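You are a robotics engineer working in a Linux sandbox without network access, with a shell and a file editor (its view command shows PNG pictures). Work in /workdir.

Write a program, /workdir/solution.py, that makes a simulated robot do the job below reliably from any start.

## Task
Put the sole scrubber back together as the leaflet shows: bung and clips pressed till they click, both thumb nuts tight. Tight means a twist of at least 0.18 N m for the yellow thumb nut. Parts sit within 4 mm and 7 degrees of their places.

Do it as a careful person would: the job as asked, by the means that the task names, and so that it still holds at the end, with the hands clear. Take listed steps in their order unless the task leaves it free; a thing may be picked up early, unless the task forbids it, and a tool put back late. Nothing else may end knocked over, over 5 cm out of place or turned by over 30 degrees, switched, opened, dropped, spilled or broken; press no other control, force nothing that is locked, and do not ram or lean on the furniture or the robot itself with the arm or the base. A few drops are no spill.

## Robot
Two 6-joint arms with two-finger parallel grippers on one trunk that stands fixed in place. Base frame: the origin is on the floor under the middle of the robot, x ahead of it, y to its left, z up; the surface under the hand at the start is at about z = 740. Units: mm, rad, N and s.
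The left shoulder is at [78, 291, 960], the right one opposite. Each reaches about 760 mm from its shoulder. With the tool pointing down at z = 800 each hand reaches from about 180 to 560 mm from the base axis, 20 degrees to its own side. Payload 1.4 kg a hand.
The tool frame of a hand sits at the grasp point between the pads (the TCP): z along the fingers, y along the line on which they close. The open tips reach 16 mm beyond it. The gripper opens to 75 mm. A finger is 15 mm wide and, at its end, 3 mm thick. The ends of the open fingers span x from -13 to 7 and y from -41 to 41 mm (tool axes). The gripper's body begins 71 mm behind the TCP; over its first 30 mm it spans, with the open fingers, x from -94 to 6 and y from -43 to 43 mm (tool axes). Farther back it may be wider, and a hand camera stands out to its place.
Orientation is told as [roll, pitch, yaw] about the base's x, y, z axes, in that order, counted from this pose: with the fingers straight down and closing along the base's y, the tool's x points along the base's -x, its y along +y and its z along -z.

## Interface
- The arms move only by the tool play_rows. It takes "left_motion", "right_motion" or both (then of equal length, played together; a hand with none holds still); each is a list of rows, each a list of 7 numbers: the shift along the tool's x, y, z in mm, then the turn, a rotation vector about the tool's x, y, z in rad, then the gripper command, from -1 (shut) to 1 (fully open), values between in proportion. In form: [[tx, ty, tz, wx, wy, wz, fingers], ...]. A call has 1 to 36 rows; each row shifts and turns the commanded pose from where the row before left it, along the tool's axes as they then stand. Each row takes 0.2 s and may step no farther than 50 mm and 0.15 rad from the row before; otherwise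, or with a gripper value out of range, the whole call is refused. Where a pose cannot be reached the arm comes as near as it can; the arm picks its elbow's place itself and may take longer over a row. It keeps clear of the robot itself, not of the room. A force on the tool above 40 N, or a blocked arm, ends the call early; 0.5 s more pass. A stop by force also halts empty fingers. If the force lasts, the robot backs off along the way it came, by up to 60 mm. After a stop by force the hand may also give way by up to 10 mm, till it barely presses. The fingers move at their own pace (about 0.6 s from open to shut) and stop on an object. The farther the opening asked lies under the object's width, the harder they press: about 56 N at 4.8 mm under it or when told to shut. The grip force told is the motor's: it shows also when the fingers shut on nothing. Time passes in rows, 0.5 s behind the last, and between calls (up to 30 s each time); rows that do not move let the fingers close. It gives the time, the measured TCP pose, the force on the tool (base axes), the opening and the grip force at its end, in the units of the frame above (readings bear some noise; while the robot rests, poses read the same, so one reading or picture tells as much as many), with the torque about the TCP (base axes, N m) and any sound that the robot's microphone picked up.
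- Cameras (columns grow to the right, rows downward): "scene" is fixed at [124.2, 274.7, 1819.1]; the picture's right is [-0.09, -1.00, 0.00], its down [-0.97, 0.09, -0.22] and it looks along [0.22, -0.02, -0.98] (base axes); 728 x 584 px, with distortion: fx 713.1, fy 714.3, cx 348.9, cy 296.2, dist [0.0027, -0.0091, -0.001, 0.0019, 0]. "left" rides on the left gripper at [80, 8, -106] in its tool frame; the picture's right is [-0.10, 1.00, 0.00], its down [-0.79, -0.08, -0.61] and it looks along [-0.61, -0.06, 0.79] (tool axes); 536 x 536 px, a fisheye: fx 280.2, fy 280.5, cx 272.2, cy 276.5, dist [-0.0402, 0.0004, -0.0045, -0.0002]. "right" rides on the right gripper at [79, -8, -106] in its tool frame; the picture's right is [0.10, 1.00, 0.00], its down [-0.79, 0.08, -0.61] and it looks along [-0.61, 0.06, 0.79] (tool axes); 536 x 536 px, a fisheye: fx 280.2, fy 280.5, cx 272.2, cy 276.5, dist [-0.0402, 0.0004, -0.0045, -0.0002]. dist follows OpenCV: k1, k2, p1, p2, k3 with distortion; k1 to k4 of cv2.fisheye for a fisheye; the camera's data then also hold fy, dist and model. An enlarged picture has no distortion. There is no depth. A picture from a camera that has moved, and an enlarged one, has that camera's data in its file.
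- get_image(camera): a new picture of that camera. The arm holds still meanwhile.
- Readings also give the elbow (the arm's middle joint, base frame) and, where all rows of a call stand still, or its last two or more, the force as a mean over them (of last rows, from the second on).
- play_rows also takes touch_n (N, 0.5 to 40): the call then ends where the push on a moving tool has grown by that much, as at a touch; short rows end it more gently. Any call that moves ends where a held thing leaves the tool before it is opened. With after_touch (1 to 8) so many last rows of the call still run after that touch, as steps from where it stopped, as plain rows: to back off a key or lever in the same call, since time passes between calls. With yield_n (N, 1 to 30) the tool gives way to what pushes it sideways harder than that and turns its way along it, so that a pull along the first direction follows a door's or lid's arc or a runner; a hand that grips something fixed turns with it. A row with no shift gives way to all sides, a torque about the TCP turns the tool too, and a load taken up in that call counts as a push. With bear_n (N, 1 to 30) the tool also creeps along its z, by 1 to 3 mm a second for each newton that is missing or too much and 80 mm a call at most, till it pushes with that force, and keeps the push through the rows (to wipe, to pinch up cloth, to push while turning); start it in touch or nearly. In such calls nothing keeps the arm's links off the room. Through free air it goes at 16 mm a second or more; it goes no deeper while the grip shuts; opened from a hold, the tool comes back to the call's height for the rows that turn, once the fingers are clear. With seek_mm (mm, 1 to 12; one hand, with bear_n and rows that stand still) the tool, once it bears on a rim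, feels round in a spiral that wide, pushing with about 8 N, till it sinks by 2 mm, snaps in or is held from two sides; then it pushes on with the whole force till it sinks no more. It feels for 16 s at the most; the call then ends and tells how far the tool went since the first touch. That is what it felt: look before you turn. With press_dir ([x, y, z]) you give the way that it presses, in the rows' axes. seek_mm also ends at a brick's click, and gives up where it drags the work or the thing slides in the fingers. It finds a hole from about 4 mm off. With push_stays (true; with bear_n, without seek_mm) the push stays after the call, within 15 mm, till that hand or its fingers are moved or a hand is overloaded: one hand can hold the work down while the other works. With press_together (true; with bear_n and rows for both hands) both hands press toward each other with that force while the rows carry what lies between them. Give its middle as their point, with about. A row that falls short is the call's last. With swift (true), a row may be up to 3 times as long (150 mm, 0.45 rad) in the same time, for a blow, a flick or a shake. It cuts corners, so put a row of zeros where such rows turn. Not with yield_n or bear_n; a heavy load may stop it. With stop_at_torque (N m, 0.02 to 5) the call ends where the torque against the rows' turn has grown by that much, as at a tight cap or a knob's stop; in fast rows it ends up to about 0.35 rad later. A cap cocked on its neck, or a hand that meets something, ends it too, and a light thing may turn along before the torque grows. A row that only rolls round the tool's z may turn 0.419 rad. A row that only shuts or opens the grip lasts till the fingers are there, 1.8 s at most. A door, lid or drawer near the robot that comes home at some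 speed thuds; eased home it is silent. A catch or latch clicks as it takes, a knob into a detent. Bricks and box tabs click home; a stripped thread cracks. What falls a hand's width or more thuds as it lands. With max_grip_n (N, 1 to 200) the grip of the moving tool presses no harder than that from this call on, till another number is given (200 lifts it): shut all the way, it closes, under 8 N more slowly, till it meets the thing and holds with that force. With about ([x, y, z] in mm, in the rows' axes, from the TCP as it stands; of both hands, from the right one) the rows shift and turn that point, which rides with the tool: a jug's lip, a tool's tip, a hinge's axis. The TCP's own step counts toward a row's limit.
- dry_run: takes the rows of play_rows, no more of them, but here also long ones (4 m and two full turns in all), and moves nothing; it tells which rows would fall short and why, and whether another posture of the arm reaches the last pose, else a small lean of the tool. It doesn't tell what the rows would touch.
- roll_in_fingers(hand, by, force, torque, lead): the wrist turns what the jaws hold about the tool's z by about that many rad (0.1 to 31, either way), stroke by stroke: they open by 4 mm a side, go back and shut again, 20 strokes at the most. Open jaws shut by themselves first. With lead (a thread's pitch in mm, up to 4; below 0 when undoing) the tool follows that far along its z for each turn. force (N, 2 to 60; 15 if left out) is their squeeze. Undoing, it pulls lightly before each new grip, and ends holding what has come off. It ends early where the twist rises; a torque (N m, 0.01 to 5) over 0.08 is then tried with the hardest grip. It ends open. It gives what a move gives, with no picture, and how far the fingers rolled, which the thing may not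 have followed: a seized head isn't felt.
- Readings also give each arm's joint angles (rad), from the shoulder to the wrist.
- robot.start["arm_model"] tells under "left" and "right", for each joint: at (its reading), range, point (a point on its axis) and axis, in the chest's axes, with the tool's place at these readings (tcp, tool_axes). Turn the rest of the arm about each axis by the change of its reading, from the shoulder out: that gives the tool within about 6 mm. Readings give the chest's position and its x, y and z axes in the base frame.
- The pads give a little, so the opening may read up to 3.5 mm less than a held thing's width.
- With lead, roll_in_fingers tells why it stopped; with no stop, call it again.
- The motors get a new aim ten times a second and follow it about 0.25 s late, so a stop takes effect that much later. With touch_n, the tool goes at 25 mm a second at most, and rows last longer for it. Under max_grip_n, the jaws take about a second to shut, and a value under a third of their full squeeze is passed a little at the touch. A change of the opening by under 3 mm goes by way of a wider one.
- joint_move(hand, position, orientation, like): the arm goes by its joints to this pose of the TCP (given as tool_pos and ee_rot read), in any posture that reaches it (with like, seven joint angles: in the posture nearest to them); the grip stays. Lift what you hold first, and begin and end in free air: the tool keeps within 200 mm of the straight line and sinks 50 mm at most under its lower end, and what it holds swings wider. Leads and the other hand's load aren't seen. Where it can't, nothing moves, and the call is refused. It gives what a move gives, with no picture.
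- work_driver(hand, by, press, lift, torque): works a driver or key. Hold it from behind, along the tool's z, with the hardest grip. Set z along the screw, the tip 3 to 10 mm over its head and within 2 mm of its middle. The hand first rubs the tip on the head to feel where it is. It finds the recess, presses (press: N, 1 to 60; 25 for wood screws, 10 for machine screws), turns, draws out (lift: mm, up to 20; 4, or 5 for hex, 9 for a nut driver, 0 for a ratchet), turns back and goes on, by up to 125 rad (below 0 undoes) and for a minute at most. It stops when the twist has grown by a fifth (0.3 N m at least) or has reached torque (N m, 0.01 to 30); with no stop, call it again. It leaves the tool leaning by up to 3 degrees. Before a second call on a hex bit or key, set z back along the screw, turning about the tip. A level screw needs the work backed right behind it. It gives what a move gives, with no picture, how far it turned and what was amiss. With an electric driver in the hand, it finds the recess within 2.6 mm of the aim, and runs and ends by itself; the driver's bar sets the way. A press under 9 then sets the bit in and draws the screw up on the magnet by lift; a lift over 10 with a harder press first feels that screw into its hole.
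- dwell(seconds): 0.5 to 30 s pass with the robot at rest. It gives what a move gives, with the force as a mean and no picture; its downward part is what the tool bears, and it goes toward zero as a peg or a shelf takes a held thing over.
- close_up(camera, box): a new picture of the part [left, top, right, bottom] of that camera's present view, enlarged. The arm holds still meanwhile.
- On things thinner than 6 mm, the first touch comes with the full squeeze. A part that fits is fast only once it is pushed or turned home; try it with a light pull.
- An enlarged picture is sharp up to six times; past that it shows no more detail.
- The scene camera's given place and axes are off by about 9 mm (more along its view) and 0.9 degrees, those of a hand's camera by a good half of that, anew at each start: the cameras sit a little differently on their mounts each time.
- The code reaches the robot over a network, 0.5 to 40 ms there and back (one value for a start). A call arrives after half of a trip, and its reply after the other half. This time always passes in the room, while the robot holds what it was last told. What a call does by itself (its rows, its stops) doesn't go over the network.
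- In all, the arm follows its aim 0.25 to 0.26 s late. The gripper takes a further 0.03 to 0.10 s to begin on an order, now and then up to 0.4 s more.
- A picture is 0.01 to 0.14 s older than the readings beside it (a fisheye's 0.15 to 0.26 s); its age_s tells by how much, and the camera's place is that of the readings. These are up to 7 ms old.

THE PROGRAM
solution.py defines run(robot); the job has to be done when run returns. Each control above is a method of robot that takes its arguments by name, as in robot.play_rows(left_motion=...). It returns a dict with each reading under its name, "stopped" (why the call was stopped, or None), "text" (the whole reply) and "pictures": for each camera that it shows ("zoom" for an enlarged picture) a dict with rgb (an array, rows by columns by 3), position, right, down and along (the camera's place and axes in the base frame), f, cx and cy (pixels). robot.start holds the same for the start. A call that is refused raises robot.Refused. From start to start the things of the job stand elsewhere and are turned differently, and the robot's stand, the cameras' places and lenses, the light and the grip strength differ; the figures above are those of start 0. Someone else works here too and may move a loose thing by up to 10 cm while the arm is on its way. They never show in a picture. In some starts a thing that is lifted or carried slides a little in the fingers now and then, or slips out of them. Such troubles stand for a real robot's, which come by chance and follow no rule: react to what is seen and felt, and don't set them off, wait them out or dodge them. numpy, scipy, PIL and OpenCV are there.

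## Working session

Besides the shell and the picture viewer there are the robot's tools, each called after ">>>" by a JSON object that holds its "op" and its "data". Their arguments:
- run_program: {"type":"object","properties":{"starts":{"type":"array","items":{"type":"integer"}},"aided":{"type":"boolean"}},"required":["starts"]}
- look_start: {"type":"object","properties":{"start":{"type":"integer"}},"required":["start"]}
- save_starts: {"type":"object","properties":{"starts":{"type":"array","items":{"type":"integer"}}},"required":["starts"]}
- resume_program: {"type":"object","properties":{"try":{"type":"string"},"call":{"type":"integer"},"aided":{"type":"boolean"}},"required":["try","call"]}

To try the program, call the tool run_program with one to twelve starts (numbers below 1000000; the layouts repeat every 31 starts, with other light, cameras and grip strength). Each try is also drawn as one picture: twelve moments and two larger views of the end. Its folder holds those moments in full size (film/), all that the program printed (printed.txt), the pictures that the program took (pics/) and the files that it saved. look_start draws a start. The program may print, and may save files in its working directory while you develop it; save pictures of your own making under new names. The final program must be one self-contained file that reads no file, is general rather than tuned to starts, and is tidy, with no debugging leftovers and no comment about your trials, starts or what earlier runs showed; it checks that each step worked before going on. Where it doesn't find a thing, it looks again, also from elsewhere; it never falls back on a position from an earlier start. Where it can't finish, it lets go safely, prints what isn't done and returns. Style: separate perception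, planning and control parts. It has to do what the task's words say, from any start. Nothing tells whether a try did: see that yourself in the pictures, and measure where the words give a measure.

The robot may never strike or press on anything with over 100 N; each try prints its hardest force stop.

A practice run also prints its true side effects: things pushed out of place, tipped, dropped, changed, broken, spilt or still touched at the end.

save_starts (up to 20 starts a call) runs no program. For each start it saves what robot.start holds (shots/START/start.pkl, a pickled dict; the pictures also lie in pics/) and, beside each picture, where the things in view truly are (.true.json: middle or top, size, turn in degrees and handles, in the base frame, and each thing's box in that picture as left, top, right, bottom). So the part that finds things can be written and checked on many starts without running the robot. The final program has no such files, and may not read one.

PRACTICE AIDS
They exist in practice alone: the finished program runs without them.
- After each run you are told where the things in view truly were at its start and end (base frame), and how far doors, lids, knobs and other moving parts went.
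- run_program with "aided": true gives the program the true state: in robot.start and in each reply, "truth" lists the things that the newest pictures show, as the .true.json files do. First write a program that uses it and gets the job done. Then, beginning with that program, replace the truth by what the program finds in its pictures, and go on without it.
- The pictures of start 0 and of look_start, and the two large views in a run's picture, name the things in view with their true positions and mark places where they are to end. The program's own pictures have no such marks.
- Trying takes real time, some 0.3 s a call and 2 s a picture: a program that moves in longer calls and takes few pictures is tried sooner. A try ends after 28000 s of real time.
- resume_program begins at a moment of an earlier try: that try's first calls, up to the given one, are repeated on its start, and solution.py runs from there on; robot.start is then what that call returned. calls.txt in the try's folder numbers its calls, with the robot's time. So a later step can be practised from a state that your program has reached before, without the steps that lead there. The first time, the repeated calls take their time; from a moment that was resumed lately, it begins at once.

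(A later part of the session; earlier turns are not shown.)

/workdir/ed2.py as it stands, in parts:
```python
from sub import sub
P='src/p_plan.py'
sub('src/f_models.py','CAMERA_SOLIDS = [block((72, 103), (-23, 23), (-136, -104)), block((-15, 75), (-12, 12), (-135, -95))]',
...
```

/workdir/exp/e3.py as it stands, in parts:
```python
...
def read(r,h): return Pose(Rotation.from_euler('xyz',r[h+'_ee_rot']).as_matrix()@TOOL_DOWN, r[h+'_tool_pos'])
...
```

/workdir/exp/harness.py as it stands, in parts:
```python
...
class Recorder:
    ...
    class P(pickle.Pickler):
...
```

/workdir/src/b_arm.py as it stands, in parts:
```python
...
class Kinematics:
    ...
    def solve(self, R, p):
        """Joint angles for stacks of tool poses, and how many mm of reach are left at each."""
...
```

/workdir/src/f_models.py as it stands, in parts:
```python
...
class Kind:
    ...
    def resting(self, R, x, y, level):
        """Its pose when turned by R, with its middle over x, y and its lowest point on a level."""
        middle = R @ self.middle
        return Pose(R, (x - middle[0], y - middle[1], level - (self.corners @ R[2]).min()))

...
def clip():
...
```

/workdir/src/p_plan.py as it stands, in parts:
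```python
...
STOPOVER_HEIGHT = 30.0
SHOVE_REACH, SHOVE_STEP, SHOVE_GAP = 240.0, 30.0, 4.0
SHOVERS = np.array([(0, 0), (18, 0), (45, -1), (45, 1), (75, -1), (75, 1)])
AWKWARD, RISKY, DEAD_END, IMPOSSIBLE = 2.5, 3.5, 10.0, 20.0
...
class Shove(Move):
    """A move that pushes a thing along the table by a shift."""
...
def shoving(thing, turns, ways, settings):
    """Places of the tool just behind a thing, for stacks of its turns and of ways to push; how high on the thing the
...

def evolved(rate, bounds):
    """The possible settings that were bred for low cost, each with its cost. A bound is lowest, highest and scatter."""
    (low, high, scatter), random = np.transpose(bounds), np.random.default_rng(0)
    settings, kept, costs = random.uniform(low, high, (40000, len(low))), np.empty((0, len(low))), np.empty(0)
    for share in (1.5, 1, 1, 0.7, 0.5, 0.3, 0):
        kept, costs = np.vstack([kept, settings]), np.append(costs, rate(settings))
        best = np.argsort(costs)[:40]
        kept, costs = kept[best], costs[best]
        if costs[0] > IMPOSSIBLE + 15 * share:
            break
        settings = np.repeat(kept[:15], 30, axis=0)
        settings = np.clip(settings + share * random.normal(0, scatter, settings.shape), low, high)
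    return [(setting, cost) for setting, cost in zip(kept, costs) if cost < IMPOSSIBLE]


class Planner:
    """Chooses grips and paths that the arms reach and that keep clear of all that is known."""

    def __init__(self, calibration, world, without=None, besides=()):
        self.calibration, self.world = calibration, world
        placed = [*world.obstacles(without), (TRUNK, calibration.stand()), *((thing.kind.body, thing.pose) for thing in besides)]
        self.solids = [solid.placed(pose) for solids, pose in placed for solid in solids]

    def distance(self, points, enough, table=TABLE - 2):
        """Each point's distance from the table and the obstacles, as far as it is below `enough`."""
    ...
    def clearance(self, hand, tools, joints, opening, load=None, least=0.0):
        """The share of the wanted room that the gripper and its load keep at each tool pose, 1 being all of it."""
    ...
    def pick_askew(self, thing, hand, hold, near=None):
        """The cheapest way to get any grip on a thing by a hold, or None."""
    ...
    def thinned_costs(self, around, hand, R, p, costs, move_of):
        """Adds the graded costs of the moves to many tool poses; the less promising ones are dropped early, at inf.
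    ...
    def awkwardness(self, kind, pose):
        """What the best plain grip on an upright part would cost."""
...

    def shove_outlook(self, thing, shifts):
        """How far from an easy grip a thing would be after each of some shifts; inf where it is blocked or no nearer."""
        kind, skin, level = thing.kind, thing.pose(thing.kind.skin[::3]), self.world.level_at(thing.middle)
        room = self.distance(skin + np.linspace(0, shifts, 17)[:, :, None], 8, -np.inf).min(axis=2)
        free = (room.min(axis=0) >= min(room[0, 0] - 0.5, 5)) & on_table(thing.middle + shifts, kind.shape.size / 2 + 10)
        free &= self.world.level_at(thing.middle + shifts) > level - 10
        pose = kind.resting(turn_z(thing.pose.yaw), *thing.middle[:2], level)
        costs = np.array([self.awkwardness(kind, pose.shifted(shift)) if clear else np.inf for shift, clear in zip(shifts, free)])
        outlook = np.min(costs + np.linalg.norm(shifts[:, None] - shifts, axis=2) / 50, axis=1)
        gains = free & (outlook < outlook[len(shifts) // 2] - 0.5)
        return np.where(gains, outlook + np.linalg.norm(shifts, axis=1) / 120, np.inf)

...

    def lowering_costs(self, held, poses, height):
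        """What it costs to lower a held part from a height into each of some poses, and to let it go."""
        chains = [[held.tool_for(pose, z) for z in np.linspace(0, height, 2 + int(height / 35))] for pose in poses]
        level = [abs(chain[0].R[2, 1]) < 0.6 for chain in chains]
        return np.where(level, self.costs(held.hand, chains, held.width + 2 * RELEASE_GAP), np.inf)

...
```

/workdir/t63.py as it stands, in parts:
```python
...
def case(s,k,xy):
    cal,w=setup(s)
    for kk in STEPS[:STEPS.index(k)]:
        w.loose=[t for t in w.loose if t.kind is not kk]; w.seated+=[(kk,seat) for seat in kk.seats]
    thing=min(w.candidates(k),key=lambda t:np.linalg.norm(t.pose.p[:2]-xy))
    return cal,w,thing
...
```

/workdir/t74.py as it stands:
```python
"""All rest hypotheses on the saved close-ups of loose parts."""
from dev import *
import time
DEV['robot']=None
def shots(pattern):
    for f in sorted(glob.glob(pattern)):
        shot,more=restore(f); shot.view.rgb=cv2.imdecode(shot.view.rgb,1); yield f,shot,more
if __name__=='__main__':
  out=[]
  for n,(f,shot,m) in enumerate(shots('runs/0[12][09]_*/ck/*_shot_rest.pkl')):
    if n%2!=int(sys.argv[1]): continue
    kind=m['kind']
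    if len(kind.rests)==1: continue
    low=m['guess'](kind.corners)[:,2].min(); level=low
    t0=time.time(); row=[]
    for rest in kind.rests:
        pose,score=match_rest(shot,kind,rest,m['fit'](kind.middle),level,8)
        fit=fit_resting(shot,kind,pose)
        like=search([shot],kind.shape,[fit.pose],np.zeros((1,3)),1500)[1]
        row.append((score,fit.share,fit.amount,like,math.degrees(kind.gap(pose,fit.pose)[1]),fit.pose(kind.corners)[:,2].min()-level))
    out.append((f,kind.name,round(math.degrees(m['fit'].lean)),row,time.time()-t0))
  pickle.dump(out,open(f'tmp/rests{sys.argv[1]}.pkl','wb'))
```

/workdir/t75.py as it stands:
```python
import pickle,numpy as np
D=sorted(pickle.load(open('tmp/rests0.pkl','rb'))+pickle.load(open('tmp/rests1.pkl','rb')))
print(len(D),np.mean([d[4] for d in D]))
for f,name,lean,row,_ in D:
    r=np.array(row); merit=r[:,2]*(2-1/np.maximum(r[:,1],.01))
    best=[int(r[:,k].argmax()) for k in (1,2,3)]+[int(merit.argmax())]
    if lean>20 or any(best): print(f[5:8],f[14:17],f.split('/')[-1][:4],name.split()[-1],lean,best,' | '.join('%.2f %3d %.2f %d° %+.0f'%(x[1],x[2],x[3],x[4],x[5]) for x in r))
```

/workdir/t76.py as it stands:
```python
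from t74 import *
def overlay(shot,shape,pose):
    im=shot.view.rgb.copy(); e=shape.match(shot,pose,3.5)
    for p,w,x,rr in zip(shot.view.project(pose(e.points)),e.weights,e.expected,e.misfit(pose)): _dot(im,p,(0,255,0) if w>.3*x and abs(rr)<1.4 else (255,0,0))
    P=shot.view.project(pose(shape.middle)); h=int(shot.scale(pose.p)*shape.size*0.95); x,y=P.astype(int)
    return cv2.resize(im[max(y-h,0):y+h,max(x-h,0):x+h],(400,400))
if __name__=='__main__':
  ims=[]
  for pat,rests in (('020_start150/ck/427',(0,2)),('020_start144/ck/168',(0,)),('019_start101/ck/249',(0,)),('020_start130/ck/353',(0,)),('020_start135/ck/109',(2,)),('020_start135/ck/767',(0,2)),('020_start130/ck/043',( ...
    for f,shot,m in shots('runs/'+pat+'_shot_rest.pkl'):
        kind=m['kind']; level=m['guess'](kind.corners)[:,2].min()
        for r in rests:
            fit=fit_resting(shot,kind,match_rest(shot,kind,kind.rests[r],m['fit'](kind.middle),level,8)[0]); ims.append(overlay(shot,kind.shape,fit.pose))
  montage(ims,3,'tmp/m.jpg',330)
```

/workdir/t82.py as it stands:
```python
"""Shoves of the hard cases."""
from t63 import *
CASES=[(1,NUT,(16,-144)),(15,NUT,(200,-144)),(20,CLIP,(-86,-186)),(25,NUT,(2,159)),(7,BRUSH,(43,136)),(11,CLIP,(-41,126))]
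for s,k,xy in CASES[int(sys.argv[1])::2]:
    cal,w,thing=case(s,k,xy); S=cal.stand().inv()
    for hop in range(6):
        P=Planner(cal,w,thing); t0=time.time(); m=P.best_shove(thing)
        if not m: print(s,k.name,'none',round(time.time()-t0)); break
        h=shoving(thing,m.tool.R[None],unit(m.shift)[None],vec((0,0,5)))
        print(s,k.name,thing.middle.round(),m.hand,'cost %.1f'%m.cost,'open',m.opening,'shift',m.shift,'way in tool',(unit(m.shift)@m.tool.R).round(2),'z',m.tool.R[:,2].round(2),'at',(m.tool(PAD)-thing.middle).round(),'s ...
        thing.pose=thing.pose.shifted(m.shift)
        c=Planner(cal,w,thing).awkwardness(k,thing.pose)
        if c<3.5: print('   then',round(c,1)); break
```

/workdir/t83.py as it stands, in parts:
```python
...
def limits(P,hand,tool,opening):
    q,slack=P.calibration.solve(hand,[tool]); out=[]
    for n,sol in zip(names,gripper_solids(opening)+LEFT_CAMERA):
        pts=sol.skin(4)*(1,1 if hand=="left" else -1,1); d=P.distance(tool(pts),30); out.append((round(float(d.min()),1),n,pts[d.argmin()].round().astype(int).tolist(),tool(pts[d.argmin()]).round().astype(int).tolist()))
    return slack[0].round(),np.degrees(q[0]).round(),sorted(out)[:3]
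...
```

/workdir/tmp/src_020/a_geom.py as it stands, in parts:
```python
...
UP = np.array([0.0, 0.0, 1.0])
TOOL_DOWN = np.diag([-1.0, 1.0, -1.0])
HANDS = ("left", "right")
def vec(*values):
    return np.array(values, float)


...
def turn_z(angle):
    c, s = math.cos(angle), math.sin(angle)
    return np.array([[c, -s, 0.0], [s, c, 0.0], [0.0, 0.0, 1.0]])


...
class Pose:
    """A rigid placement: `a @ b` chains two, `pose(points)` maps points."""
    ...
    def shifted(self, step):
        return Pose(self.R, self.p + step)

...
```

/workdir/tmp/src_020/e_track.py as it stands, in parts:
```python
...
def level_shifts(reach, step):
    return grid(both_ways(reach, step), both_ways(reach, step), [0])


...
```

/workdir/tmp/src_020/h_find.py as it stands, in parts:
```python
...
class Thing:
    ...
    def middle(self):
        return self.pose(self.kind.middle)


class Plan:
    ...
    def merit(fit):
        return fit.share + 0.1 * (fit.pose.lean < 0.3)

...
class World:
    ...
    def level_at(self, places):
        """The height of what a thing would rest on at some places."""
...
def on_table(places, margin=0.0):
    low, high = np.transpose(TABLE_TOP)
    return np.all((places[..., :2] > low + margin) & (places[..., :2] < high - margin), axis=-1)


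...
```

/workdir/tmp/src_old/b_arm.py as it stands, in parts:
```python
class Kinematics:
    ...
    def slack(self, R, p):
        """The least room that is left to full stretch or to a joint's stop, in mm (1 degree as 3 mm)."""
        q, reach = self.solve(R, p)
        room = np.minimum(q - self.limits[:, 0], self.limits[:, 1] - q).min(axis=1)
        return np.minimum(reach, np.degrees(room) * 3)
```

```bash
cd /workdir && cat > t84.py <<'E'
"""How far a shove is from being possible."""
from t83 import *
s,k,xy=[(25,NUT,(2,159)),(15,NUT,(200,-144))][int(sys.argv[1])]
cal,w,thing=case(s,k,xy); P=Planner(cal,w,thing); A=Planner(cal,w,thing,[thing])
shifts=level_shifts(SHOVE_REACH,SHOVE_STEP); o=P.shove_outlook(thing,shifts)
print([(sh[:2].astype(int).tolist(),round(c,1)) for sh,c in sorted(zip(shifts,o),key=lambda p:np.linalg.norm(p[0])) if c<np.inf][:14])
for hand in HANDS:
  for ang in range(0,360,30):
    way=turn_z(math.radians(ang))[:,0]; random=np.random.default_rng(0)
    low,high=np.transpose([(-3.14,3.14),(-1.1,1.1),(-1.3,1.3),(0,5.99),(-7,7),(4,13)]); st=random.uniform(low,high,(20000,6)); best=[]
    for sc in (1,1,0.6,0.6,0.4,0.3,0.2,0):
        R=Rotation.from_euler("ZXY",st[:,:3]).as_matrix()@TOOL_DOWN; p,h,tr=shoving(thing,R,np.tile(way,(len(R),1)),st[:,3:]); ok=(tr>20)&(R[:,2,2]<-0.2)
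        st,R,p,tr=st[ok],R[ok],p[ok],tr[ok]; tools=list(map(Pose,R,p)); q,slack=cal.solve(hand,tools)
        idx=np.argsort(-np.minimum(slack,6)+random.random(len(slack)))[:800]; merit=np.zeros(len(idx))
        for op in set(SHOVERS[:,0]):
            g=[j for j,i in enumerate(idx) if SHOVERS[int(st[i,3]),0]==op]
            if g: merit[g]=np.minimum(np.minimum(slack[idx[g]]-2,A.clearance(hand,[tools[i] for i in idx[g]],q[idx[g]],op,least=12)*12),6)
        best=sorted(best+[(merit[j],st[i],tr[i],tools[i]) for j,i in enumerate(idx)],key=lambda b:-b[0])[:15]
        st=np.repeat([b[1] for b in best],40,axis=0); st=np.clip(st+sc*random.normal(0,(.1,.07,.07,.3,1,1),st.shape),low,high)
    m,x,tr,t=best[0]
    if m>-4: print(hand,ang,'merit %.1f trusted %.0f'%(m,tr),SHOVERS[int(x[3])],x[4:].round(),'z',t.R[:,2].round(2),'y',t.R[:,1].round(2),*limits(A,hand,t,SHOVERS[int(x[3]),0])[:2],[l[:2] for l in limits(A,hand,t,SHOVERS[int(x[3]),0])[2]],flush=True)
E
(python3 t84.py 0 > tmp/a.txt 2>&1 & python3 t84.py 1 > tmp/b.txt 2>&1; wait); cat tmp/a.txt tmp/b.txt
```

```text
[([30, 0], np.float64(3.7)), ([30, -30], np.float64(3.8)), ([30, 30], np.float64(3.9)), ([60, 0], np.float64(3.4)), ([60, -30], np.float64(3.4)), ([60, 30], np.float64(3.5)), ([60, 60], np.float64(3.9)), ([90, 0], np.float64(3.0)), ([90, -30], np.float64(3.1)), ([90, 30], np.float64(3.2)), ([60, 90], np.float64(4.4)), ([90, 60], np.float64(3.5)), ([120, 0], np.float64(2.7)), ([120, -30], np.float64(2.7))]
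left 0 merit 3.6 trusted 29 [45 -1] [-4.  8.] z [ 0.3   0.56 -0.77] y [-0.06  0.82  0.57] 6.0 [ 23.  80.  31.  28.  85. -71.] [(2.3, 'finger'), (2.6, 'carrier'), (3.6, 'palm')]
left 30 merit 2.5 trusted 26 [45 -1] [-5. 10.] z [ 0.35  0.51 -0.79] y [-0.13  0.86  0.5 ] 5.0 [ 22.  80.  30.  31.  81. -66.] [(0.3, 'carrier'), (0.9, 'palm'), (3.0, 'finger')]
left 60 merit -1.5 trusted 29 [45  1] [-0.  8.] z [ 0.21  0.58 -0.79] y [-0.97  0.   -0.25] 3.0 [24. 81. 27. 32. 92. 25.] [(-4.5, 'cam'), (-1.0, 'palm'), (-0.8, 'camarm')]
left 90 merit -1.5 trusted 177 [18  0] [-3.  7.] z [ 0.16  0.56 -0.81] y [-0.98 -0.04 -0.22] 1.0 [23. 84. 21. 38. 93. 25.] [(-3.8, 'cam'), (-2.0, 'palm'), (-0.9, 'camarm')]
left 120 merit -1.1 trusted 27 [45 -1] [6. 8.] z [ 0.54  0.43 -0.72] y [-0.24  0.9   0.36] 1.0 [ 21.  84.  23.  32.  69. -57.] [(-2.9, 'palm'), (-1.2, 'carrier'), (-1.0, 'cam')]
left 150 merit 1.0 trusted 25 [75 -1] [7. 9.] z [ 0.48  0.56 -0.68] y [-0.34  0.83  0.45] 4.0 [ 23.  82.  28.  22.  76. -52.] [(1.0, 'carrier'), (1.1, 'cam'), (3.8, 'finger')]
left 180 merit 3.6 trusted 37 [75 -1] [7. 9.] z [ 0.38  0.66 -0.65] y [-0.29  0.75  0.6 ] 7.0 [ 25.  81.  32.  16.  86. -57.] [(2.6, 'finger'), (2.8, 'finger'), (4.6, 'cam')]
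left 210 merit 4.1 trusted 26 [75  1] [-0.  9.] z [-0.1   0.77 -0.63] y [-0.08 -0.63 -0.77] 9.0 [ 28.  80.  36.  17. 116. 102.] [(2.1, 'finger'), (3.9, 'finger'), (4.5, 'palm')]
left 240 merit 4.4 trusted 33 [75  1] [-3.  9.] z [-0.17  0.8  -0.58] y [-0.19 -0.6  -0.78] 7.0 [ 28.  82.  33.  16. 121.  95.] [(1.6, 'finger'), (2.9, 'finger'), (4.7, 'cam')]
left 270 merit 4.6 trusted 28 [45  1] [-1. 11.] z [ 0.26  0.72 -0.64] y [-0.15  0.69  0.71] 8.0 [ 27.  81.  34.  13.  94. -66.] [(1.1, 'finger'), (4.1, 'finger'), (5.1, 'palm')]
left 300 merit 5.0 trusted 30 [45  1] [-0.  7.] z [ 0.27  0.67 -0.7 ] y [-0.3   0.74  0.6 ] 7.0 [ 23.  81.  33.  19.  90. -58.] [(2.2, 'finger'), (5.3, 'palm'), (5.6, 'finger')]
left 330 merit 5.0 trusted 21 [75 -1] [0. 6.] z [ 0.13  0.74 -0.67] y [-0.25  0.67  0.7 ] 8.0 [ 25.  80.  35.  16. 101. -61.] [(2.6, 'finger'), (3.9, 'finger'), (5.0, 'carrier')]
right 0 merit 2.7 trusted 24 [75  1] [-3. 13.] z [-0.55  0.66 -0.52] y [-0.34 -0.74 -0.58] 5.0 [ 29.  84.  29.   6.  81. -51.] [(-0.8, 'carrier'), (1.6, 'finger'), (2.1, 'palm')]
right 30 merit 2.2 trusted 27 [75  1] [-2. 13.] z [-0.69  0.52 -0.51] y [-0.27 -0.84 -0.48] 5.0 [ 26.  84.  29.   8.  67. -51.] [(-4.7, 'carrier'), (-1.0, 'drum'), (1.7, 'finger')]
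right 60 merit 1.3 trusted 29 [75  1] [-7. 11.] z [-0.8   0.42 -0.43] y [-0.28 -0.89 -0.35] 4.0 [ 23.  87.  28.   4.  55. -45.] [(-4.9, 'carrier'), (-0.3, 'drum'), (1.8, 'cam')]
right 90 merit 0.2 trusted 24 [45  1] [-3. 13.] z [-0.84  0.28 -0.45] y [-0.12 -0.93 -0.35] 3.0 [ 21.  87.  26.  13.  47. -55.] [(-3.6, 'carrier'), (-2.2, 'palm'), (2.4, 'drum')]
right 120 merit 2.8 trusted 21 [75  1] [4. 9.] z [-0.79  0.41 -0.45] y [-0.28 -0.9  -0.33] 7.0 [ 20.  84.  33.   6.  53. -47.] [(-2.6, 'carrier'), (1.9, 'finger'), (3.7, 'cam')]
right 150 merit 4.9 trusted 21 [75  1] [ 3. 10.] z [-0.73  0.47 -0.49] y [-0.37 -0.88 -0.3 ] 9.0 [ 20.  83.  34.   5.  58. -43.] [(2.4, 'finger'), (3.3, 'carrier'), (8.6, 'cam')]
right 180 merit 5.1 trusted 25 [75  1] [ 2. 10.] z [-0.65  0.6  -0.47] y [-0.52 -0.8  -0.3 ] 20.0 [ 21.  78.  46.  -5.  67. -36.] [(3.4, 'finger'), (4.9, 'drum'), (5.1, 'cam')]
right 210 merit 5.1 trusted 22 [75 -1] [-4. 10.] z [-0.31  0.64 -0.71] y [0.19 0.77 0.61] 8.0 [ 22.  82.  34.  17.  87. 115.] [(3.8, 'finger'), (4.6, 'drum'), (5.5, 'carrier')]
right 240 merit 5.2 trusted 22 [75  1] [-6.  4.] z [-0.65  0.61 -0.46] y [-0.47 -0.79 -0.39] 8.0 [ 22.  84.  34.  -1.  68. -41.] [(3.3, 'finger'), (5.4, 'finger'), (5.5, 'cam')]
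right 270 merit 4.2 trusted 24 [45  1] [-5.  6.] z [-0.8   0.46 -0.38] y [-0.14 -0.76 -0.63] 7.0 [ 22.  88.  32.  -5.  55. -63.] [(1.7, 'finger'), (3.0, 'finger'), (4.5, 'drum')]
right 300 merit 3.0 trusted 22 [45  1] [-4. 13.] z [-0.57  0.67 -0.49] y [-0.24  0.43  0.87] 5.0 [22. 89. 30. -1. 74. 83.] [(0.7, 'finger'), (2.3, 'finger'), (3.5, 'drum')]
right 330 merit 0.6 trusted 26 [45  1] [-4.  9.] z [-0.48  0.73 -0.49] y [-0.39 -0.68 -0.63] 3.0 [ 31.  89.  25.   4.  88. -49.] [(-0.4, 'drum'), (-0.4, 'palm'), (1.8, 'finger')]
[([-30, 0], np.float64(2.1)), ([-30, -30], np.float64(2.2)), ([30, 30], np.float64(2.2)), ([-60, 0], np.float64(1.7)), ([-60, -30], np.float64(1.8)), ([-60, 30], np.float64(2.0)), ([30, 60], np.float64(1.8)), ([60, 30], np.float64(2.2)), ([60, 60], np.float64(1.7)), ([-90, 0], np.float64(1.4)), ([-90, -30], np.float64(1.4)), ([-90, 30], np.float64(2.0)), ([30, 90], np.float64(1.5)), ([90, 30], np.float64(2.2))]
left 0 merit 4.8 trusted 21 [0 0] [2. 7.] z [ 0.48  0.32 -0.82] y [-0.19 -0.87 -0.45] 7.0 [ 68.  73.  51.  25.  70. 100.] [(4.1, 'finger'), (4.8, 'finger'), (5.7, 'palm')]
left 30 merit 3.2 trusted 21 [75  1] [ 1. 11.] z [ 0.64  0.44 -0.63] y [-0.3  -0.61 -0.73] 5.0 [68. 71. 58.  4. 64. 87.] [(-2.1, 'carrier'), (3.0, 'finger'), (4.3, 'finger')]
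left 60 merit 5.1 trusted 28 [0 0] [-7.  6.] z [ 0.56  0.27 -0.78] y [-0.27 -0.83 -0.48] 9.0 [68. 74. 51. 23. 64. 94.] [(4.0, 'finger'), (6.0, 'carrier'), (6.1, 'finger')]
left 90 merit 3.9 trusted 21 [75  1] [ 1. 12.] z [ 0.7   0.34 -0.63] y [-0.38 -0.57 -0.73] 6.0 [69. 75. 49. 12. 59. 82.] [(2.0, 'carrier'), (3.9, 'palm'), (4.2, 'finger')]
left 210 merit -0.5 trusted 20 [45 -1] [5. 5.] z [ 0.77  0.36 -0.53] y [-0.51  0.84 -0.17] 1.0 [ 70.  84.  30.  14.  55. -13.] [(-4.6, 'carrier'), (-0.9, 'palm'), (-0.5, 'cam')]
left 240 merit -1.2 trusted 26 [45 -1] [ 2. 11.] z [ 0.69  0.47 -0.55] y [-0.59  0.81 -0.05] 1.0 [ 71.  76.  45.   4.  64. -14.] [(-3.3, 'carrier'), (1.2, 'finger'), (3.1, 'finger')]
left 270 merit 2.3 trusted 21 [0 0] [ 4. 12.] z [ 0.77  0.38 -0.52] y [-0.63  0.61 -0.49] 4.0 [68. 80. 40.  7. 55. 11.] [(-3.2, 'palm'), (1.7, 'carrier'), (3.3, 'finger')]
left 300 merit 4.5 trusted 20 [18  0] [-0.  7.] z [ 0.75  0.35 -0.56] y [-0.54  0.81 -0.22] 10.0 [ 68.  80.  38.  13.  55. -12.] [(0.7, 'carrier'), (2.4, 'palm'), (3.6, 'finger')]
left 330 merit 5.3 trusted 20 [0 0] [-3. 12.] z [ 0.8   0.3  -0.52] y [-0.56  0.69 -0.46] 9.0 [67. 79. 42. 10. 49.  3.] [(-0.9, 'palm'), (4.1, 'finger'), (4.3, 'carrier')]
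right 0 merit 4.4 trusted 20 [0 0] [4. 9.] z [ 0.45 -0.03 -0.89] y [ 0.   -1.    0.04] 9.0 [ 14.  30. 137.  37. 101. -29.] [(4.1, 'finger'), (4.4, 'finger'), (12.4, 'finger')]
right 30 merit 5.5 trusted 21 [18  0] [5. 6.] z [ 0.48 -0.04 -0.87] y [-0.22 -0.97 -0.08] 8.0 [ 15.  32. 137.  38. 101. -14.] [(3.6, 'finger'), (5.7, 'palm'), (8.4, 'finger')]
right 60 merit 4.7 trusted 27 [0 0] [-7.  7.] z [ 0.58  0.23 -0.78] y [-0.27 -0.85 -0.45] 7.0 [ 24.  35. 138.  37. 115.   9.] [(4.0, 'finger'), (4.8, 'carrier'), (4.8, 'palm')]
right 90 merit 1.2 trusted 36 [75  1] [ 3. 13.] z [ 0.72  0.34 -0.6 ] y [-0.35 -0.57 -0.74] 3.0 [ 21.  35. 138.  47. 127.  33.] [(0.4, 'carrier'), (2.5, 'palm'), (3.5, 'finger')]
right 120 merit -2.4 trusted 20 [75  1] [ 0. 12.] z [ 0.21 -0.21 -0.95] y [-0.65 -0.76  0.02] -0.0 [-20.  20. 145.  31.  96. -24.] [(-5.7, 'palm'), (-2.8, 'carrier'), (-0.1, 'carrier')]
right 150 merit -2.0 trusted 24 [75  1] [4. 6.] z [ 0.2  -0.24 -0.95] y [-0.53 -0.84  0.1 ] 0.0 [-23.  22. 143.  32.  96. -36.] [(-5.9, 'palm'), (-0.2, 'carrier'), (0.0, 'finger')]
right 180 merit 0.0 trusted 20 [75  1] [ 2. 13.] z [ 0.21 -0.12 -0.97] y [-0.4  -0.92  0.03] 2.0 [-19.  17. 146.  28.  98. -41.] [(-10.4, 'palm'), (-1.0, 'carrier'), (1.9, 'finger')]
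right 210 merit 4.0 trusted 22 [75  1] [-0.  6.] z [-0.64 -0.62 -0.45] y [-0.38 -0.25  0.89] 6.0 [-53.  48. 119.  68.  56. -65.] [(3.6, 'finger'), (3.8, 'palm'), (5.8, 'carrier')]
right 240 merit 4.9 trusted 37 [75  1] [ 0. 11.] z [ 0.16  0.24 -0.96] y [-0.41 -0.86 -0.29] 7.0 [-11.   2. 159.  11. 106. -32.] [(-0.1, 'palm'), (3.6, 'finger'), (3.8, 'finger')]
right 270 merit 4.4 trusted 28 [75 -1] [2. 8.] z [-0.62 -0.34 -0.71] y [-0.76  0.08  0.64] 7.0 [-50.  33. 132.  42.  54. -17.] [(1.5, 'palm'), (4.0, 'finger'), (4.7, 'carrier')]
right 300 merit 5.2 trusted 22 [18  0] [4. 9.] z [ 0.46  0.22 -0.86] y [ 0.21 -0.97 -0.13] 7.0 [ 18.  28. 143.  28. 113. -34.] [(3.6, 'finger'), (4.5, 'palm'), (7.1, 'carrier')]
right 330 merit 5.0 trusted 24 [0 0] [2. 8.] z [ 0.55  0.13 -0.83] y [ 0.03 -0.99 -0.14] 14.0 [ 18.  35. 135.  37. 111. -22.] [(4.1, 'finger'), (5.1, 'palm'), (5.4, 'finger')]
```

```bash
cd /workdir && cat > ed3.py <<'E'
from sub import sub
P='src/p_plan.py'
s=open(P).read()
def cut(s,a,b,new):
    i=s.index(a); j=s.index(b,i); return s[:i]+new+s[j:]
s=s.replace("SHOVE_REACH, SHOVE_STEP, SHOVE_GAP = 240.0, 30.0, 4.0","SHOVE_REACH, SHOVE_GAP = 240.0, 4.0")
s=cut(s,"    def shove_outlook(","    def lowering_costs(",'''    def slides_freely(self, thing, shifts):
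        """Whether a thing can slide by each of some shifts without meeting anything or falling."""
        skin, ends = thing.pose(thing.kind.skin[::3]), thing.middle + shifts
        room = np.array([self.distance(skin + share * shifts[:, None], 8, -np.inf).min(axis=1) for share in np.linspace(0, 1, 17)])
        level = self.world.level_at(ends) > self.world.level_at(thing.middle) - 10
        return (room.min(axis=0) >= min(room[0, 0] - 0.5, 5)) & on_table(ends, thing.kind.shape.size / 2 + 10) & level

    def shove_outlook(self, thing, shifts):
        """How far from an easy grip a thing would be after each of some shifts; inf where it is blocked or no nearer."""
        kind, goals = thing.kind, level_shifts(SHOVE_REACH, 30)
        pose = kind.resting(turn_z(thing.pose.yaw), *thing.middle[:2], self.world.level_at(thing.middle))
        goals = goals[self.slides_freely(thing, goals)]
        costs = np.array([self.awkwardness(kind, pose.shifted(goal)) for goal in goals])
        outlook = np.min(costs + np.linalg.norm(shifts[:, None] - goals, axis=2) / 50, axis=1, initial=np.inf)
        gains = (outlook < outlook[len(shifts) // 2] - 0.25) & self.slides_freely(thing, shifts)
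        return np.where(gains, outlook + np.linalg.norm(shifts, axis=1) / 120, np.inf)

    def best_shove(self, thing):
        """The cheapest way to push a thing to where it is easier to take, or None."""
        ends = KDTree(level_shifts(160, 8))
        outlook, around = self.shove_outlook(thing, ends.data), Planner(self.calibration, self.world, thing, [thing])

        def shoves_of(settings):
            """A setting: the tool's yaw, incline and tilt, what `shoving` takes, bearing and length, and the way in."""
            R = Rotation.from_euler("ZXY", settings[:, :3]).as_matrix() @ TOOL_DOWN
            ways = Rotation.from_rotvec(settings[:, 6:7] * UP).as_matrix()[:, :, 0]
            p, height, trusted = shoving(thing, R, ways, settings[:, 3:6])
            shifts = ways * np.minimum(settings[:, 7], trusted)[:, None]
            costs = outlook[ends.query(shifts)[1]] + height / 15 + 20 / np.maximum(trusted, 1)

            def shove_of(hand, index):
                slant, shift = vec(*settings[index, 8:], 1), shifts[index]
                way_out = [*np.linspace(0, shift + SHOVE_GAP * ways[index], 6)[1:], shift, shift + slant * 15, shift + slant * 35]
                opening = SHOVERS[int(settings[index, 3]), 0]
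                return Shove(hand, Pose(R[index], p[index]), opening, [slant * 12, slant * 35], way_out, 0.0, shift)
            return R, p, np.where((trusted > 18) & (R[:, 2, 2] < -0.3), costs, np.inf), shove_of

        def rate(hand, settings):
            R, p, costs, shove_of = shoves_of(settings)
            return self.thinned_costs(around, hand, R, p, costs, functools.partial(shove_of, hand))

        bounds = [(-math.pi, math.pi, 0.1), (-1.1, 1.1, 0.07), (-1.2, 1.2, 0.07), (0, len(SHOVERS) - 0.01, 0.3), (-7, 7, 1),
                  (4, 13, 1), (-math.pi, math.pi, 0.1), (20, 160, 20), *[(-0.6, 0.6, 0.15)] * 2]
        found = [dataclasses.replace(shoves_of(setting[None])[3](hand, 0), cost=cost) for hand in HANDS
                 for setting, cost in evolved(functools.partial(rate, hand), bounds, 4)[:1]]
        return min(found, key=lambda shove: shove.cost, default=None)

''')
s=cut(s,"def evolved(","class Planner",'''def evolved(rate, bounds, broods=1):
    """The possible settings that were bred for low cost, each with its cost. A bound is lowest, highest and scatter."""
    (low, high, scatter), random = np.transpose(bounds), np.random.default_rng(0)
    kept = random.uniform(low, high, (broods, 40000, len(low)))
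    kept, costs = np.vstack(kept), np.concatenate([rate(settings) for settings in kept])
    for share in (1.5, 1, 1, 1, 0.7, 0.7, 0.5, 0.5, 0.3, 0):
        best = np.argsort(costs)[:40]
        kept, costs = kept[best], costs[best]
        if costs[0] > IMPOSSIBLE + 8 + 12 * share or not share:
            break
        settings = np.repeat(kept[:15], 30, axis=0)
        settings = np.clip(settings + share * random.normal(0, scatter, settings.shape), low, high)
        kept, costs = np.vstack([kept, settings]), np.append(costs, rate(settings))
    return [(setting, cost) for setting, cost in zip(kept, costs) if cost < IMPOSSIBLE]


''')
open(P,'w').write(s)
E
PYTHONPATH=. python3 ed3.py; python3 - <<'E'
s=open('t82.py').read()
s=s.replace("        c=Planner(cal,w,thing).awkwardness(k,thing.pose)\n        if c<3.5","        c=min([p.cost for p in (Planner(cal,w,thing).pick_askew(thing,h,k.holds[0]) for h in HANDS) if p],default=99)\n        if c<3.5").replace("m.shift,'way","m.shift.round(),'way")
open('t82.py','w').write(s)
E
(python3 t82.py 0 > tmp/a.txt 2>&1 & python3 t82.py 1 > tmp/b.txt 2>&1; wait); cat tmp/a.txt tmp/b.txt
```

```text
1 thumb nut [  16. -144.  -64.] right cost 5.9 open 18 shift [-128.    0.    0.] way in tool [-1.    0.02  0.06] z [-0.06 -0.12 -0.99] at [24.  4. 11.] slack 6.0 26
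1 thumb nut [-112. -144.  -64.] right cost 4.6 open 0 shift [-26.   0.   0.] way in tool [-0.91  0.38  0.15] z [-0.15 -0.09 -0.98] at [27.  1. 13.] slack 7.0 35
   then 2.0
20 axle clip [ -86. -186.  -58.] right cost 6.5 open 75 shift [-47.   0.   0.] way in tool [-0.08  1.    0.05] z [-0.05  0.07 -1.  ] at [59.  8.  9.] slack 4.0 23
20 axle clip [-133. -186.  -58.] right cost 7.1 open 75 shift [-20.  -2.   0.] way in tool [-0.05  0.99  0.15] z [-0.16  0.09 -0.98] at [59. 14. 12.] slack 3.0 20
   then 3.1
7 side brush none 30
15 thumb nut [ 200. -144.  -64.] right cost 8.2 open 75 shift [-12. -17.   0.] way in tool [0.12 0.99 0.02] z [-0.03 -0.01 -1.  ] at [38. 45. 13.] slack 4.0 31
15 thumb nut [ 188. -161.  -64.] left cost 8.0 open 45 shift [-15. -17.   0.] way in tool [ 0.61 -0.22 -0.76] z [ 0.74  0.36 -0.57] at [-4. 36. 11.] slack 2.0 34
   then 3.3
25 thumb nut [  2. 159. -64.] left cost 8.7 open 75 shift [20. -2.  0.] way in tool [-0.91 -0.29  0.28] z [ 0.35  0.64 -0.68] at [-23.  28.  37.] slack 7.0 21
25 thumb nut [ 22. 157. -64.] right cost 7.2 open 75 shift [53. 12.  0.] way in tool [ 0.57 -0.55 -0.61] z [-0.74  0.51 -0.44] at [-8. 30. 26.] slack 7.0 20
25 thumb nut [ 76. 169. -64.] right cost 4.2 open 75 shift [45.  3.  0.] way in tool [ 0.63 -0.56 -0.54] z [-0.58  0.65 -0.48] at [-4. 29. 28.] slack 26.0 24
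   then 1.2
11 axle clip [-41. 126. -58.] left cost 12.6 open 75 shift [26.  4.  0.] way in tool [-0.22 -0.91  0.36] z [ 0.3   0.38 -0.87] at [20. -7. 17.] slack 2.0 20
11 axle clip [-15. 129. -58.] left cost 8.6 open 75 shift [22.  4.  0.] way in tool [-0.1  -0.83  0.54] z [ 0.49  0.36 -0.79] at [15. -4. 25.] slack 8.0 19
11 axle clip [  7. 133. -58.] left cost 7.4 open 75 shift [20.  0.  0.] way in tool [ 0.13 -0.81  0.58] z [ 0.57  0.33 -0.75] at [10. -2. 30.] slack 7.0 17
11 axle clip [ 27. 133. -58.] left cost 7.7 open 75 shift [25. -3.  0.] way in tool [ 0.44 -0.73  0.53] z [ 0.58  0.38 -0.72] at [ 5. 10. 32.] slack 7.0 15
11 axle clip [ 53. 130. -58.] left cost 8.4 open 75 shift [24. -1.  0.] way in tool [ 0.38 -0.72  0.58] z [ 0.61  0.4  -0.69] at [ 4.  8. 33.] slack 8.0 17
11 axle clip none 5
```

```bash
cd /workdir && for d in runs/017_* runs/019_* runs/020_*; do grep -n "STOPPED.*left the tool" $d/notes.txt | while read l; do n=$(echo $l | cut -d: -f1); echo "$d $(sed -n "$((n-1))p" $d/notes.txt | cut -c1-70) | $(sed -n "$n,\$p" $d/notes.txt | grep -m1 RECOVER | cut -c1-80) | $(sed -n "$n,\$p" $d/notes.txt | grep -m1 PLAN | cut -c1-90)"; done; done | grep -v "stroke\|back" | cut -c1-300; grep -h "TEXT.*thud" runs/019_*/notes.txt runs/020_*/notes.txt | wc -l
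```

```text
runs/017_start1 [304 1347s] route right 3 1.0 | [305 1356s] RECOVER right 0.0 [117.75  11.48 148.31] | [318 1422s] PLAN side brush [177.05  29.65 -44.5 ] cost 0.1 ('right', 15, 75.0, 55) [85.  
runs/017_start2 [233 1117s] route left 3 0.32 | [234 1123s] RECOVER left 0.0 [ 66.07 -93.72  68.31] | [247 1185s] PLAN side brush [ -15.25 -147.8   -43.88] cost 13.0 ('left', 'askew', 75.0, 55
runs/020_start125 [ 153  337s] gripped 5.2 of 6 [-0.29 -0.08 -0.27] 56.6 | [ 157  341s] RECOVER left 0.0 [-303.04 -134.32   -8.79] | [ 164  357s] PLAN sieve [-305.68 -132.66  -64.  ] cost 1.4 ('left', 0, 26.0) [  0. -39. -3
runs/020_start130 [ 474  863s] gripped 55.8 of 55 [-0.13 -0.6   0.24] 51.8 | [ 478  869s] RECOVER left 0.0 [128.42 121.99  21.56] | [ 485  896s] PLAN side brush [130.9  127.05 -44.5 ] cost 2.6 ('left', 22, 75.0) [-85.    5
runs/020_start135 [  58  223s] CHECKPOINT hover | [  62  231s] RECOVER left 0.0 [ -1.17 -39.74 -14.96] | [  69  245s] PLAN drain bung [  4.9 -17.1 -41. ] cost 3.3 ('right', 30, 42.0) [  0. -39. -
runs/020_start146 [  62  217s]   held drain bung share 0.90 amount 80 [-0.22  0.    0.01 | [  66  220s] RECOVER left 0.0 [ -39.2  -170.44  -40.72] | [  73  235s] PLAN drain bung [ -58.45 -162.78  -61.  ] cost 0.2 ('right', 15, 42.0) [  0. 
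0
```

```bash
cd /workdir && sed -i 's/^from t74 import \*/from t74 import *\nfrom dev import _dot/' t76.py && python3 t76.py; python3 t75.py | cut -c1-200
```

```text
253 0.8782648305176747
019 101 043_ bung 2 [1, 0, 0, 1] 0.36  64 0.85 3° +2 | 0.48  42 0.84 4° +3 | 0.31  29 0.74 0° +0
019 101 249_ clip 0 [2, 0, 0, 0] 0.74 134 0.93 0° -1 | 0.72  80 0.69 1° -0 | 0.76  80 0.84 4° +1 | 0.25  19 0.59 6° -1
019 101 858_ nut 0 [2, 0, 0, 0] 0.87 150 0.94 0° +1 | 0.27  26 0.85 2° +0 | 0.89  82 0.89 0° +5
019 116 197_ clip 89 [1, 1, 1, 1] 0.34  34 0.55 0° -0 | 0.75 117 0.93 0° -2 | 0.55  66 0.53 6° -8 | 0.26  29 0.55 5° -0
019 123 214_ clip 0 [2, 0, 0, 0] 0.74 195 0.94 0° -1 | 0.11  21 0.43 0° -0 | 0.80 134 0.88 0° -3 | 0.67 153 0.84 0° -2
019 98/ 388_ nut 0 [2, 0, 0, 0] 0.85 142 0.96 0° +0 | 0.47  46 0.86 5° -1 | 0.86  79 0.90 0° +5
020 130 043_ bung 0 [2, 0, 0, 0] 0.89 191 0.95 0° +2 | 0.50  59 0.90 0° +0 | 0.89 100 0.92 0° +7
020 130 353_ clip 1 [1, 0, 0, 1] 0.49 113 0.90 2° -2 | 0.49  60 0.79 2° +5 | 0.12  18 0.44 1° -0 | 0.08   7 0.37 2° -0
020 131 277_ brush 0 [0, 0, 0, 1] 0.29  57 0.90 0° +0 | 0.21  22 0.80 2° -0
020 135 075_ bung 0 [2, 0, 0, 0] 0.74 145 0.84 0° -5 | 0.24  27 0.74 1° +0 | 0.84  99 0.81 0° +0
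020 135 079_ bung 0 [2, 0, 2, 0] 0.67  68 0.54 0° -5 | 0.33  27 0.76 1° +3 | 0.81  35 0.83 0° -0
020 135 109_ bung 1 [2, 0, 0, 0] 0.78 162 0.94 0° -8 | 0.27  31 0.83 4° -2 | 0.86  97 0.91 0° -2
020 135 436_ bung 1 [2, 0, 0, 0] 0.78 162 0.94 0° -8 | 0.34  38 0.84 7° -3 | 0.85  96 0.91 0° -3
020 135 763_ bung 180 [2, 0, 0, 0] 0.69 152 0.93 0° -8 | 0.34  39 0.84 4° -3 | 0.82  95 0.91 0° -2
020 135 767_ bung 0 [2, 0, 0, 0] 0.94 184 0.95 0° -8 | 0.21  27 0.74 2° -0 | 0.99 106 0.92 0° -3
020 137 043_ bung 0 [2, 0, 0, 0] 0.89 190 0.95 0° +0 | 0.52  65 0.90 0° -1 | 0.90 101 0.91 0° +6
020 137 908_ clip 90 [1, 1, 1, 1] 0.30  39 0.65 1° -1 | 0.79  93 0.82 1° -1 | 0.38  32 0.57 6° -4 | 0.12  23 0.62 0° +0
020 137 944_ clip 90 [1, 1, 1, 1] 0.52  62 0.59 2° -8 | 0.85 135 0.93 0° +2 | 0.47  51 0.55 0° -3 | 0.56  61 0.62 7° -8
020 139 064_ bung 0 [2, 0, 0, 0] 0.86 173 0.93 0° +0 | 0.43  48 0.86 1° +0 | 0.86  99 0.87 0° +6
020 144 168_ clip 0 [2, 0, 0, 2] 0.71  73 0.88 2° -1 | 0.11  13 0.47 0° +0 | 0.78  72 0.86 2° -3 | 0.65  60 0.85 3° -2
020 144 445_ clip 90 [1, 1, 1, 1] 0.54 100 0.52 7° -2 | 0.74 143 0.84 0° -1 | 0.09  15 0.41 1° -0 | 0.35  53 0.50 8° -1
020 144 464_ clip 90 [1, 1, 1, 1] 0.60 135 0.61 3° -1 | 0.85 164 0.86 1° -1 | 0.45  61 0.44 1° -5 | 0.15  22 0.50 6° -0
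020 144 508_ clip 90 [1, 1, 1, 1] 0.22  34 0.47 1° -4 | 0.74 138 0.81 0° -1 | 0.33  77 0.44 6° +1 | 0.41  72 0.61 4° -1
020 144 516_ clip 90 [1, 1, 1, 1] 0.51 117 0.74 5° -0 | 0.78 174 0.81 0° -1 | 0.44  96 0.43 3° -6 | 0.21  42 0.66 0° -0
020 144 556_ clip 90 [1, 1, 1, 1] 0.21  32 0.48 7° -3 | 0.72 144 0.83 0° -1 | 0.10  18 0.43 1° +1 | 0.36  73 0.63 0° -2
020 146 080_ bung 90 [1, 0, 1, 1] 0.56 122 0.89 5° -2 | 0.94 116 0.91 1° -0 | 0.34  39 0.82 0° -0
020 146 088_ bung 90 [1, 1, 1, 1] 0.21  39 0.85 0° +0 | 0.80  98 0.91 2° +1 | 0.28  28 0.81 0° -0
020 146 120_ bung 90 [1, 1, 1, 1] 0.21  38 0.85 0° +0 | 0.80  97 0.91 0° +0 | 0.26  25 0.82 0° -0
020 146 148_ bung 90 [1, 1, 1, 1] 0.18  32 0.85 0° +0 | 0.81  99 0.91 0° +1 | 0.31  29 0.81 0° -1
020 146 182_ bung 90 [1, 1, 1, 1] 0.18  32 0.85 0° -0 | 0.80  98 0.91 0° +1 | 0.26  25 0.82 0° -0
020 146 214_ bung 90 [1, 1, 1, 1] 0.21  39 0.85 0° -0 | 0.82 100 0.91 0° +0 | 0.32  30 0.80 1° -1
020 146 246_ bung 90 [1, 1, 1, 1] 0.23  42 0.85 0° -0 | 0.80  98 0.91 0° +1 | 0.25  24 0.82 0° -0
020 146 278_ bung 90 [1, 1, 1, 1] 0.18  32 0.85 0° +0 | 0.83 102 0.91 0° +0 | 0.27  25 0.81 0° -0
020 146 310_ bung 90 [1, 1, 1, 1] 0.24  44 0.85 1° +1 | 0.79  96 0.91 0° +0 | 0.24  23 0.82 0° +0
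020 146 340_ bung 90 [1, 1, 1, 1] 0.22  41 0.85 0° +0 | 0.80  97 0.91 0° +1 | 0.29  27 0.81 0° -0
020 146 372_ bung 90 [1, 1, 1, 1] 0.22  41 0.85 1° +1 | 0.81  99 0.91 0° +0 | 0.27  26 0.82 0° -0
020 146 402_ bung 90 [1, 1, 1, 1] 0.19  34 0.86 0° +0 | 0.81 100 0.91 0° +1 | 0.31  30 0.82 0° -0
020 146 436_ bung 90 [1, 1, 1, 1] 0.21  40 0.82 2° -4 | 0.82 101 0.91 0° +1 | 0.27  26 0.81 0° -0
020 146 464_ bung 90 [1, 1, 1, 1] 0.19  36 0.85 0° +0 | 0.78  95 0.91 0° +0 | 0.31  30 0.82 1° -1
020 146 490_ bung 90 [1, 1, 1, 1] 0.20  37 0.83 1° -4 | 0.80  98 0.91 0° +1 | 0.24  23 0.81 0° -0
020 150 427_ clip 89 [2, 2, 2, 2] 0.67  60 0.92 2° -1 | 0.42  47 0.58 4° -1 | 0.95  89 0.93 5° -5 | 0.66  51 0.87 3° -4
```

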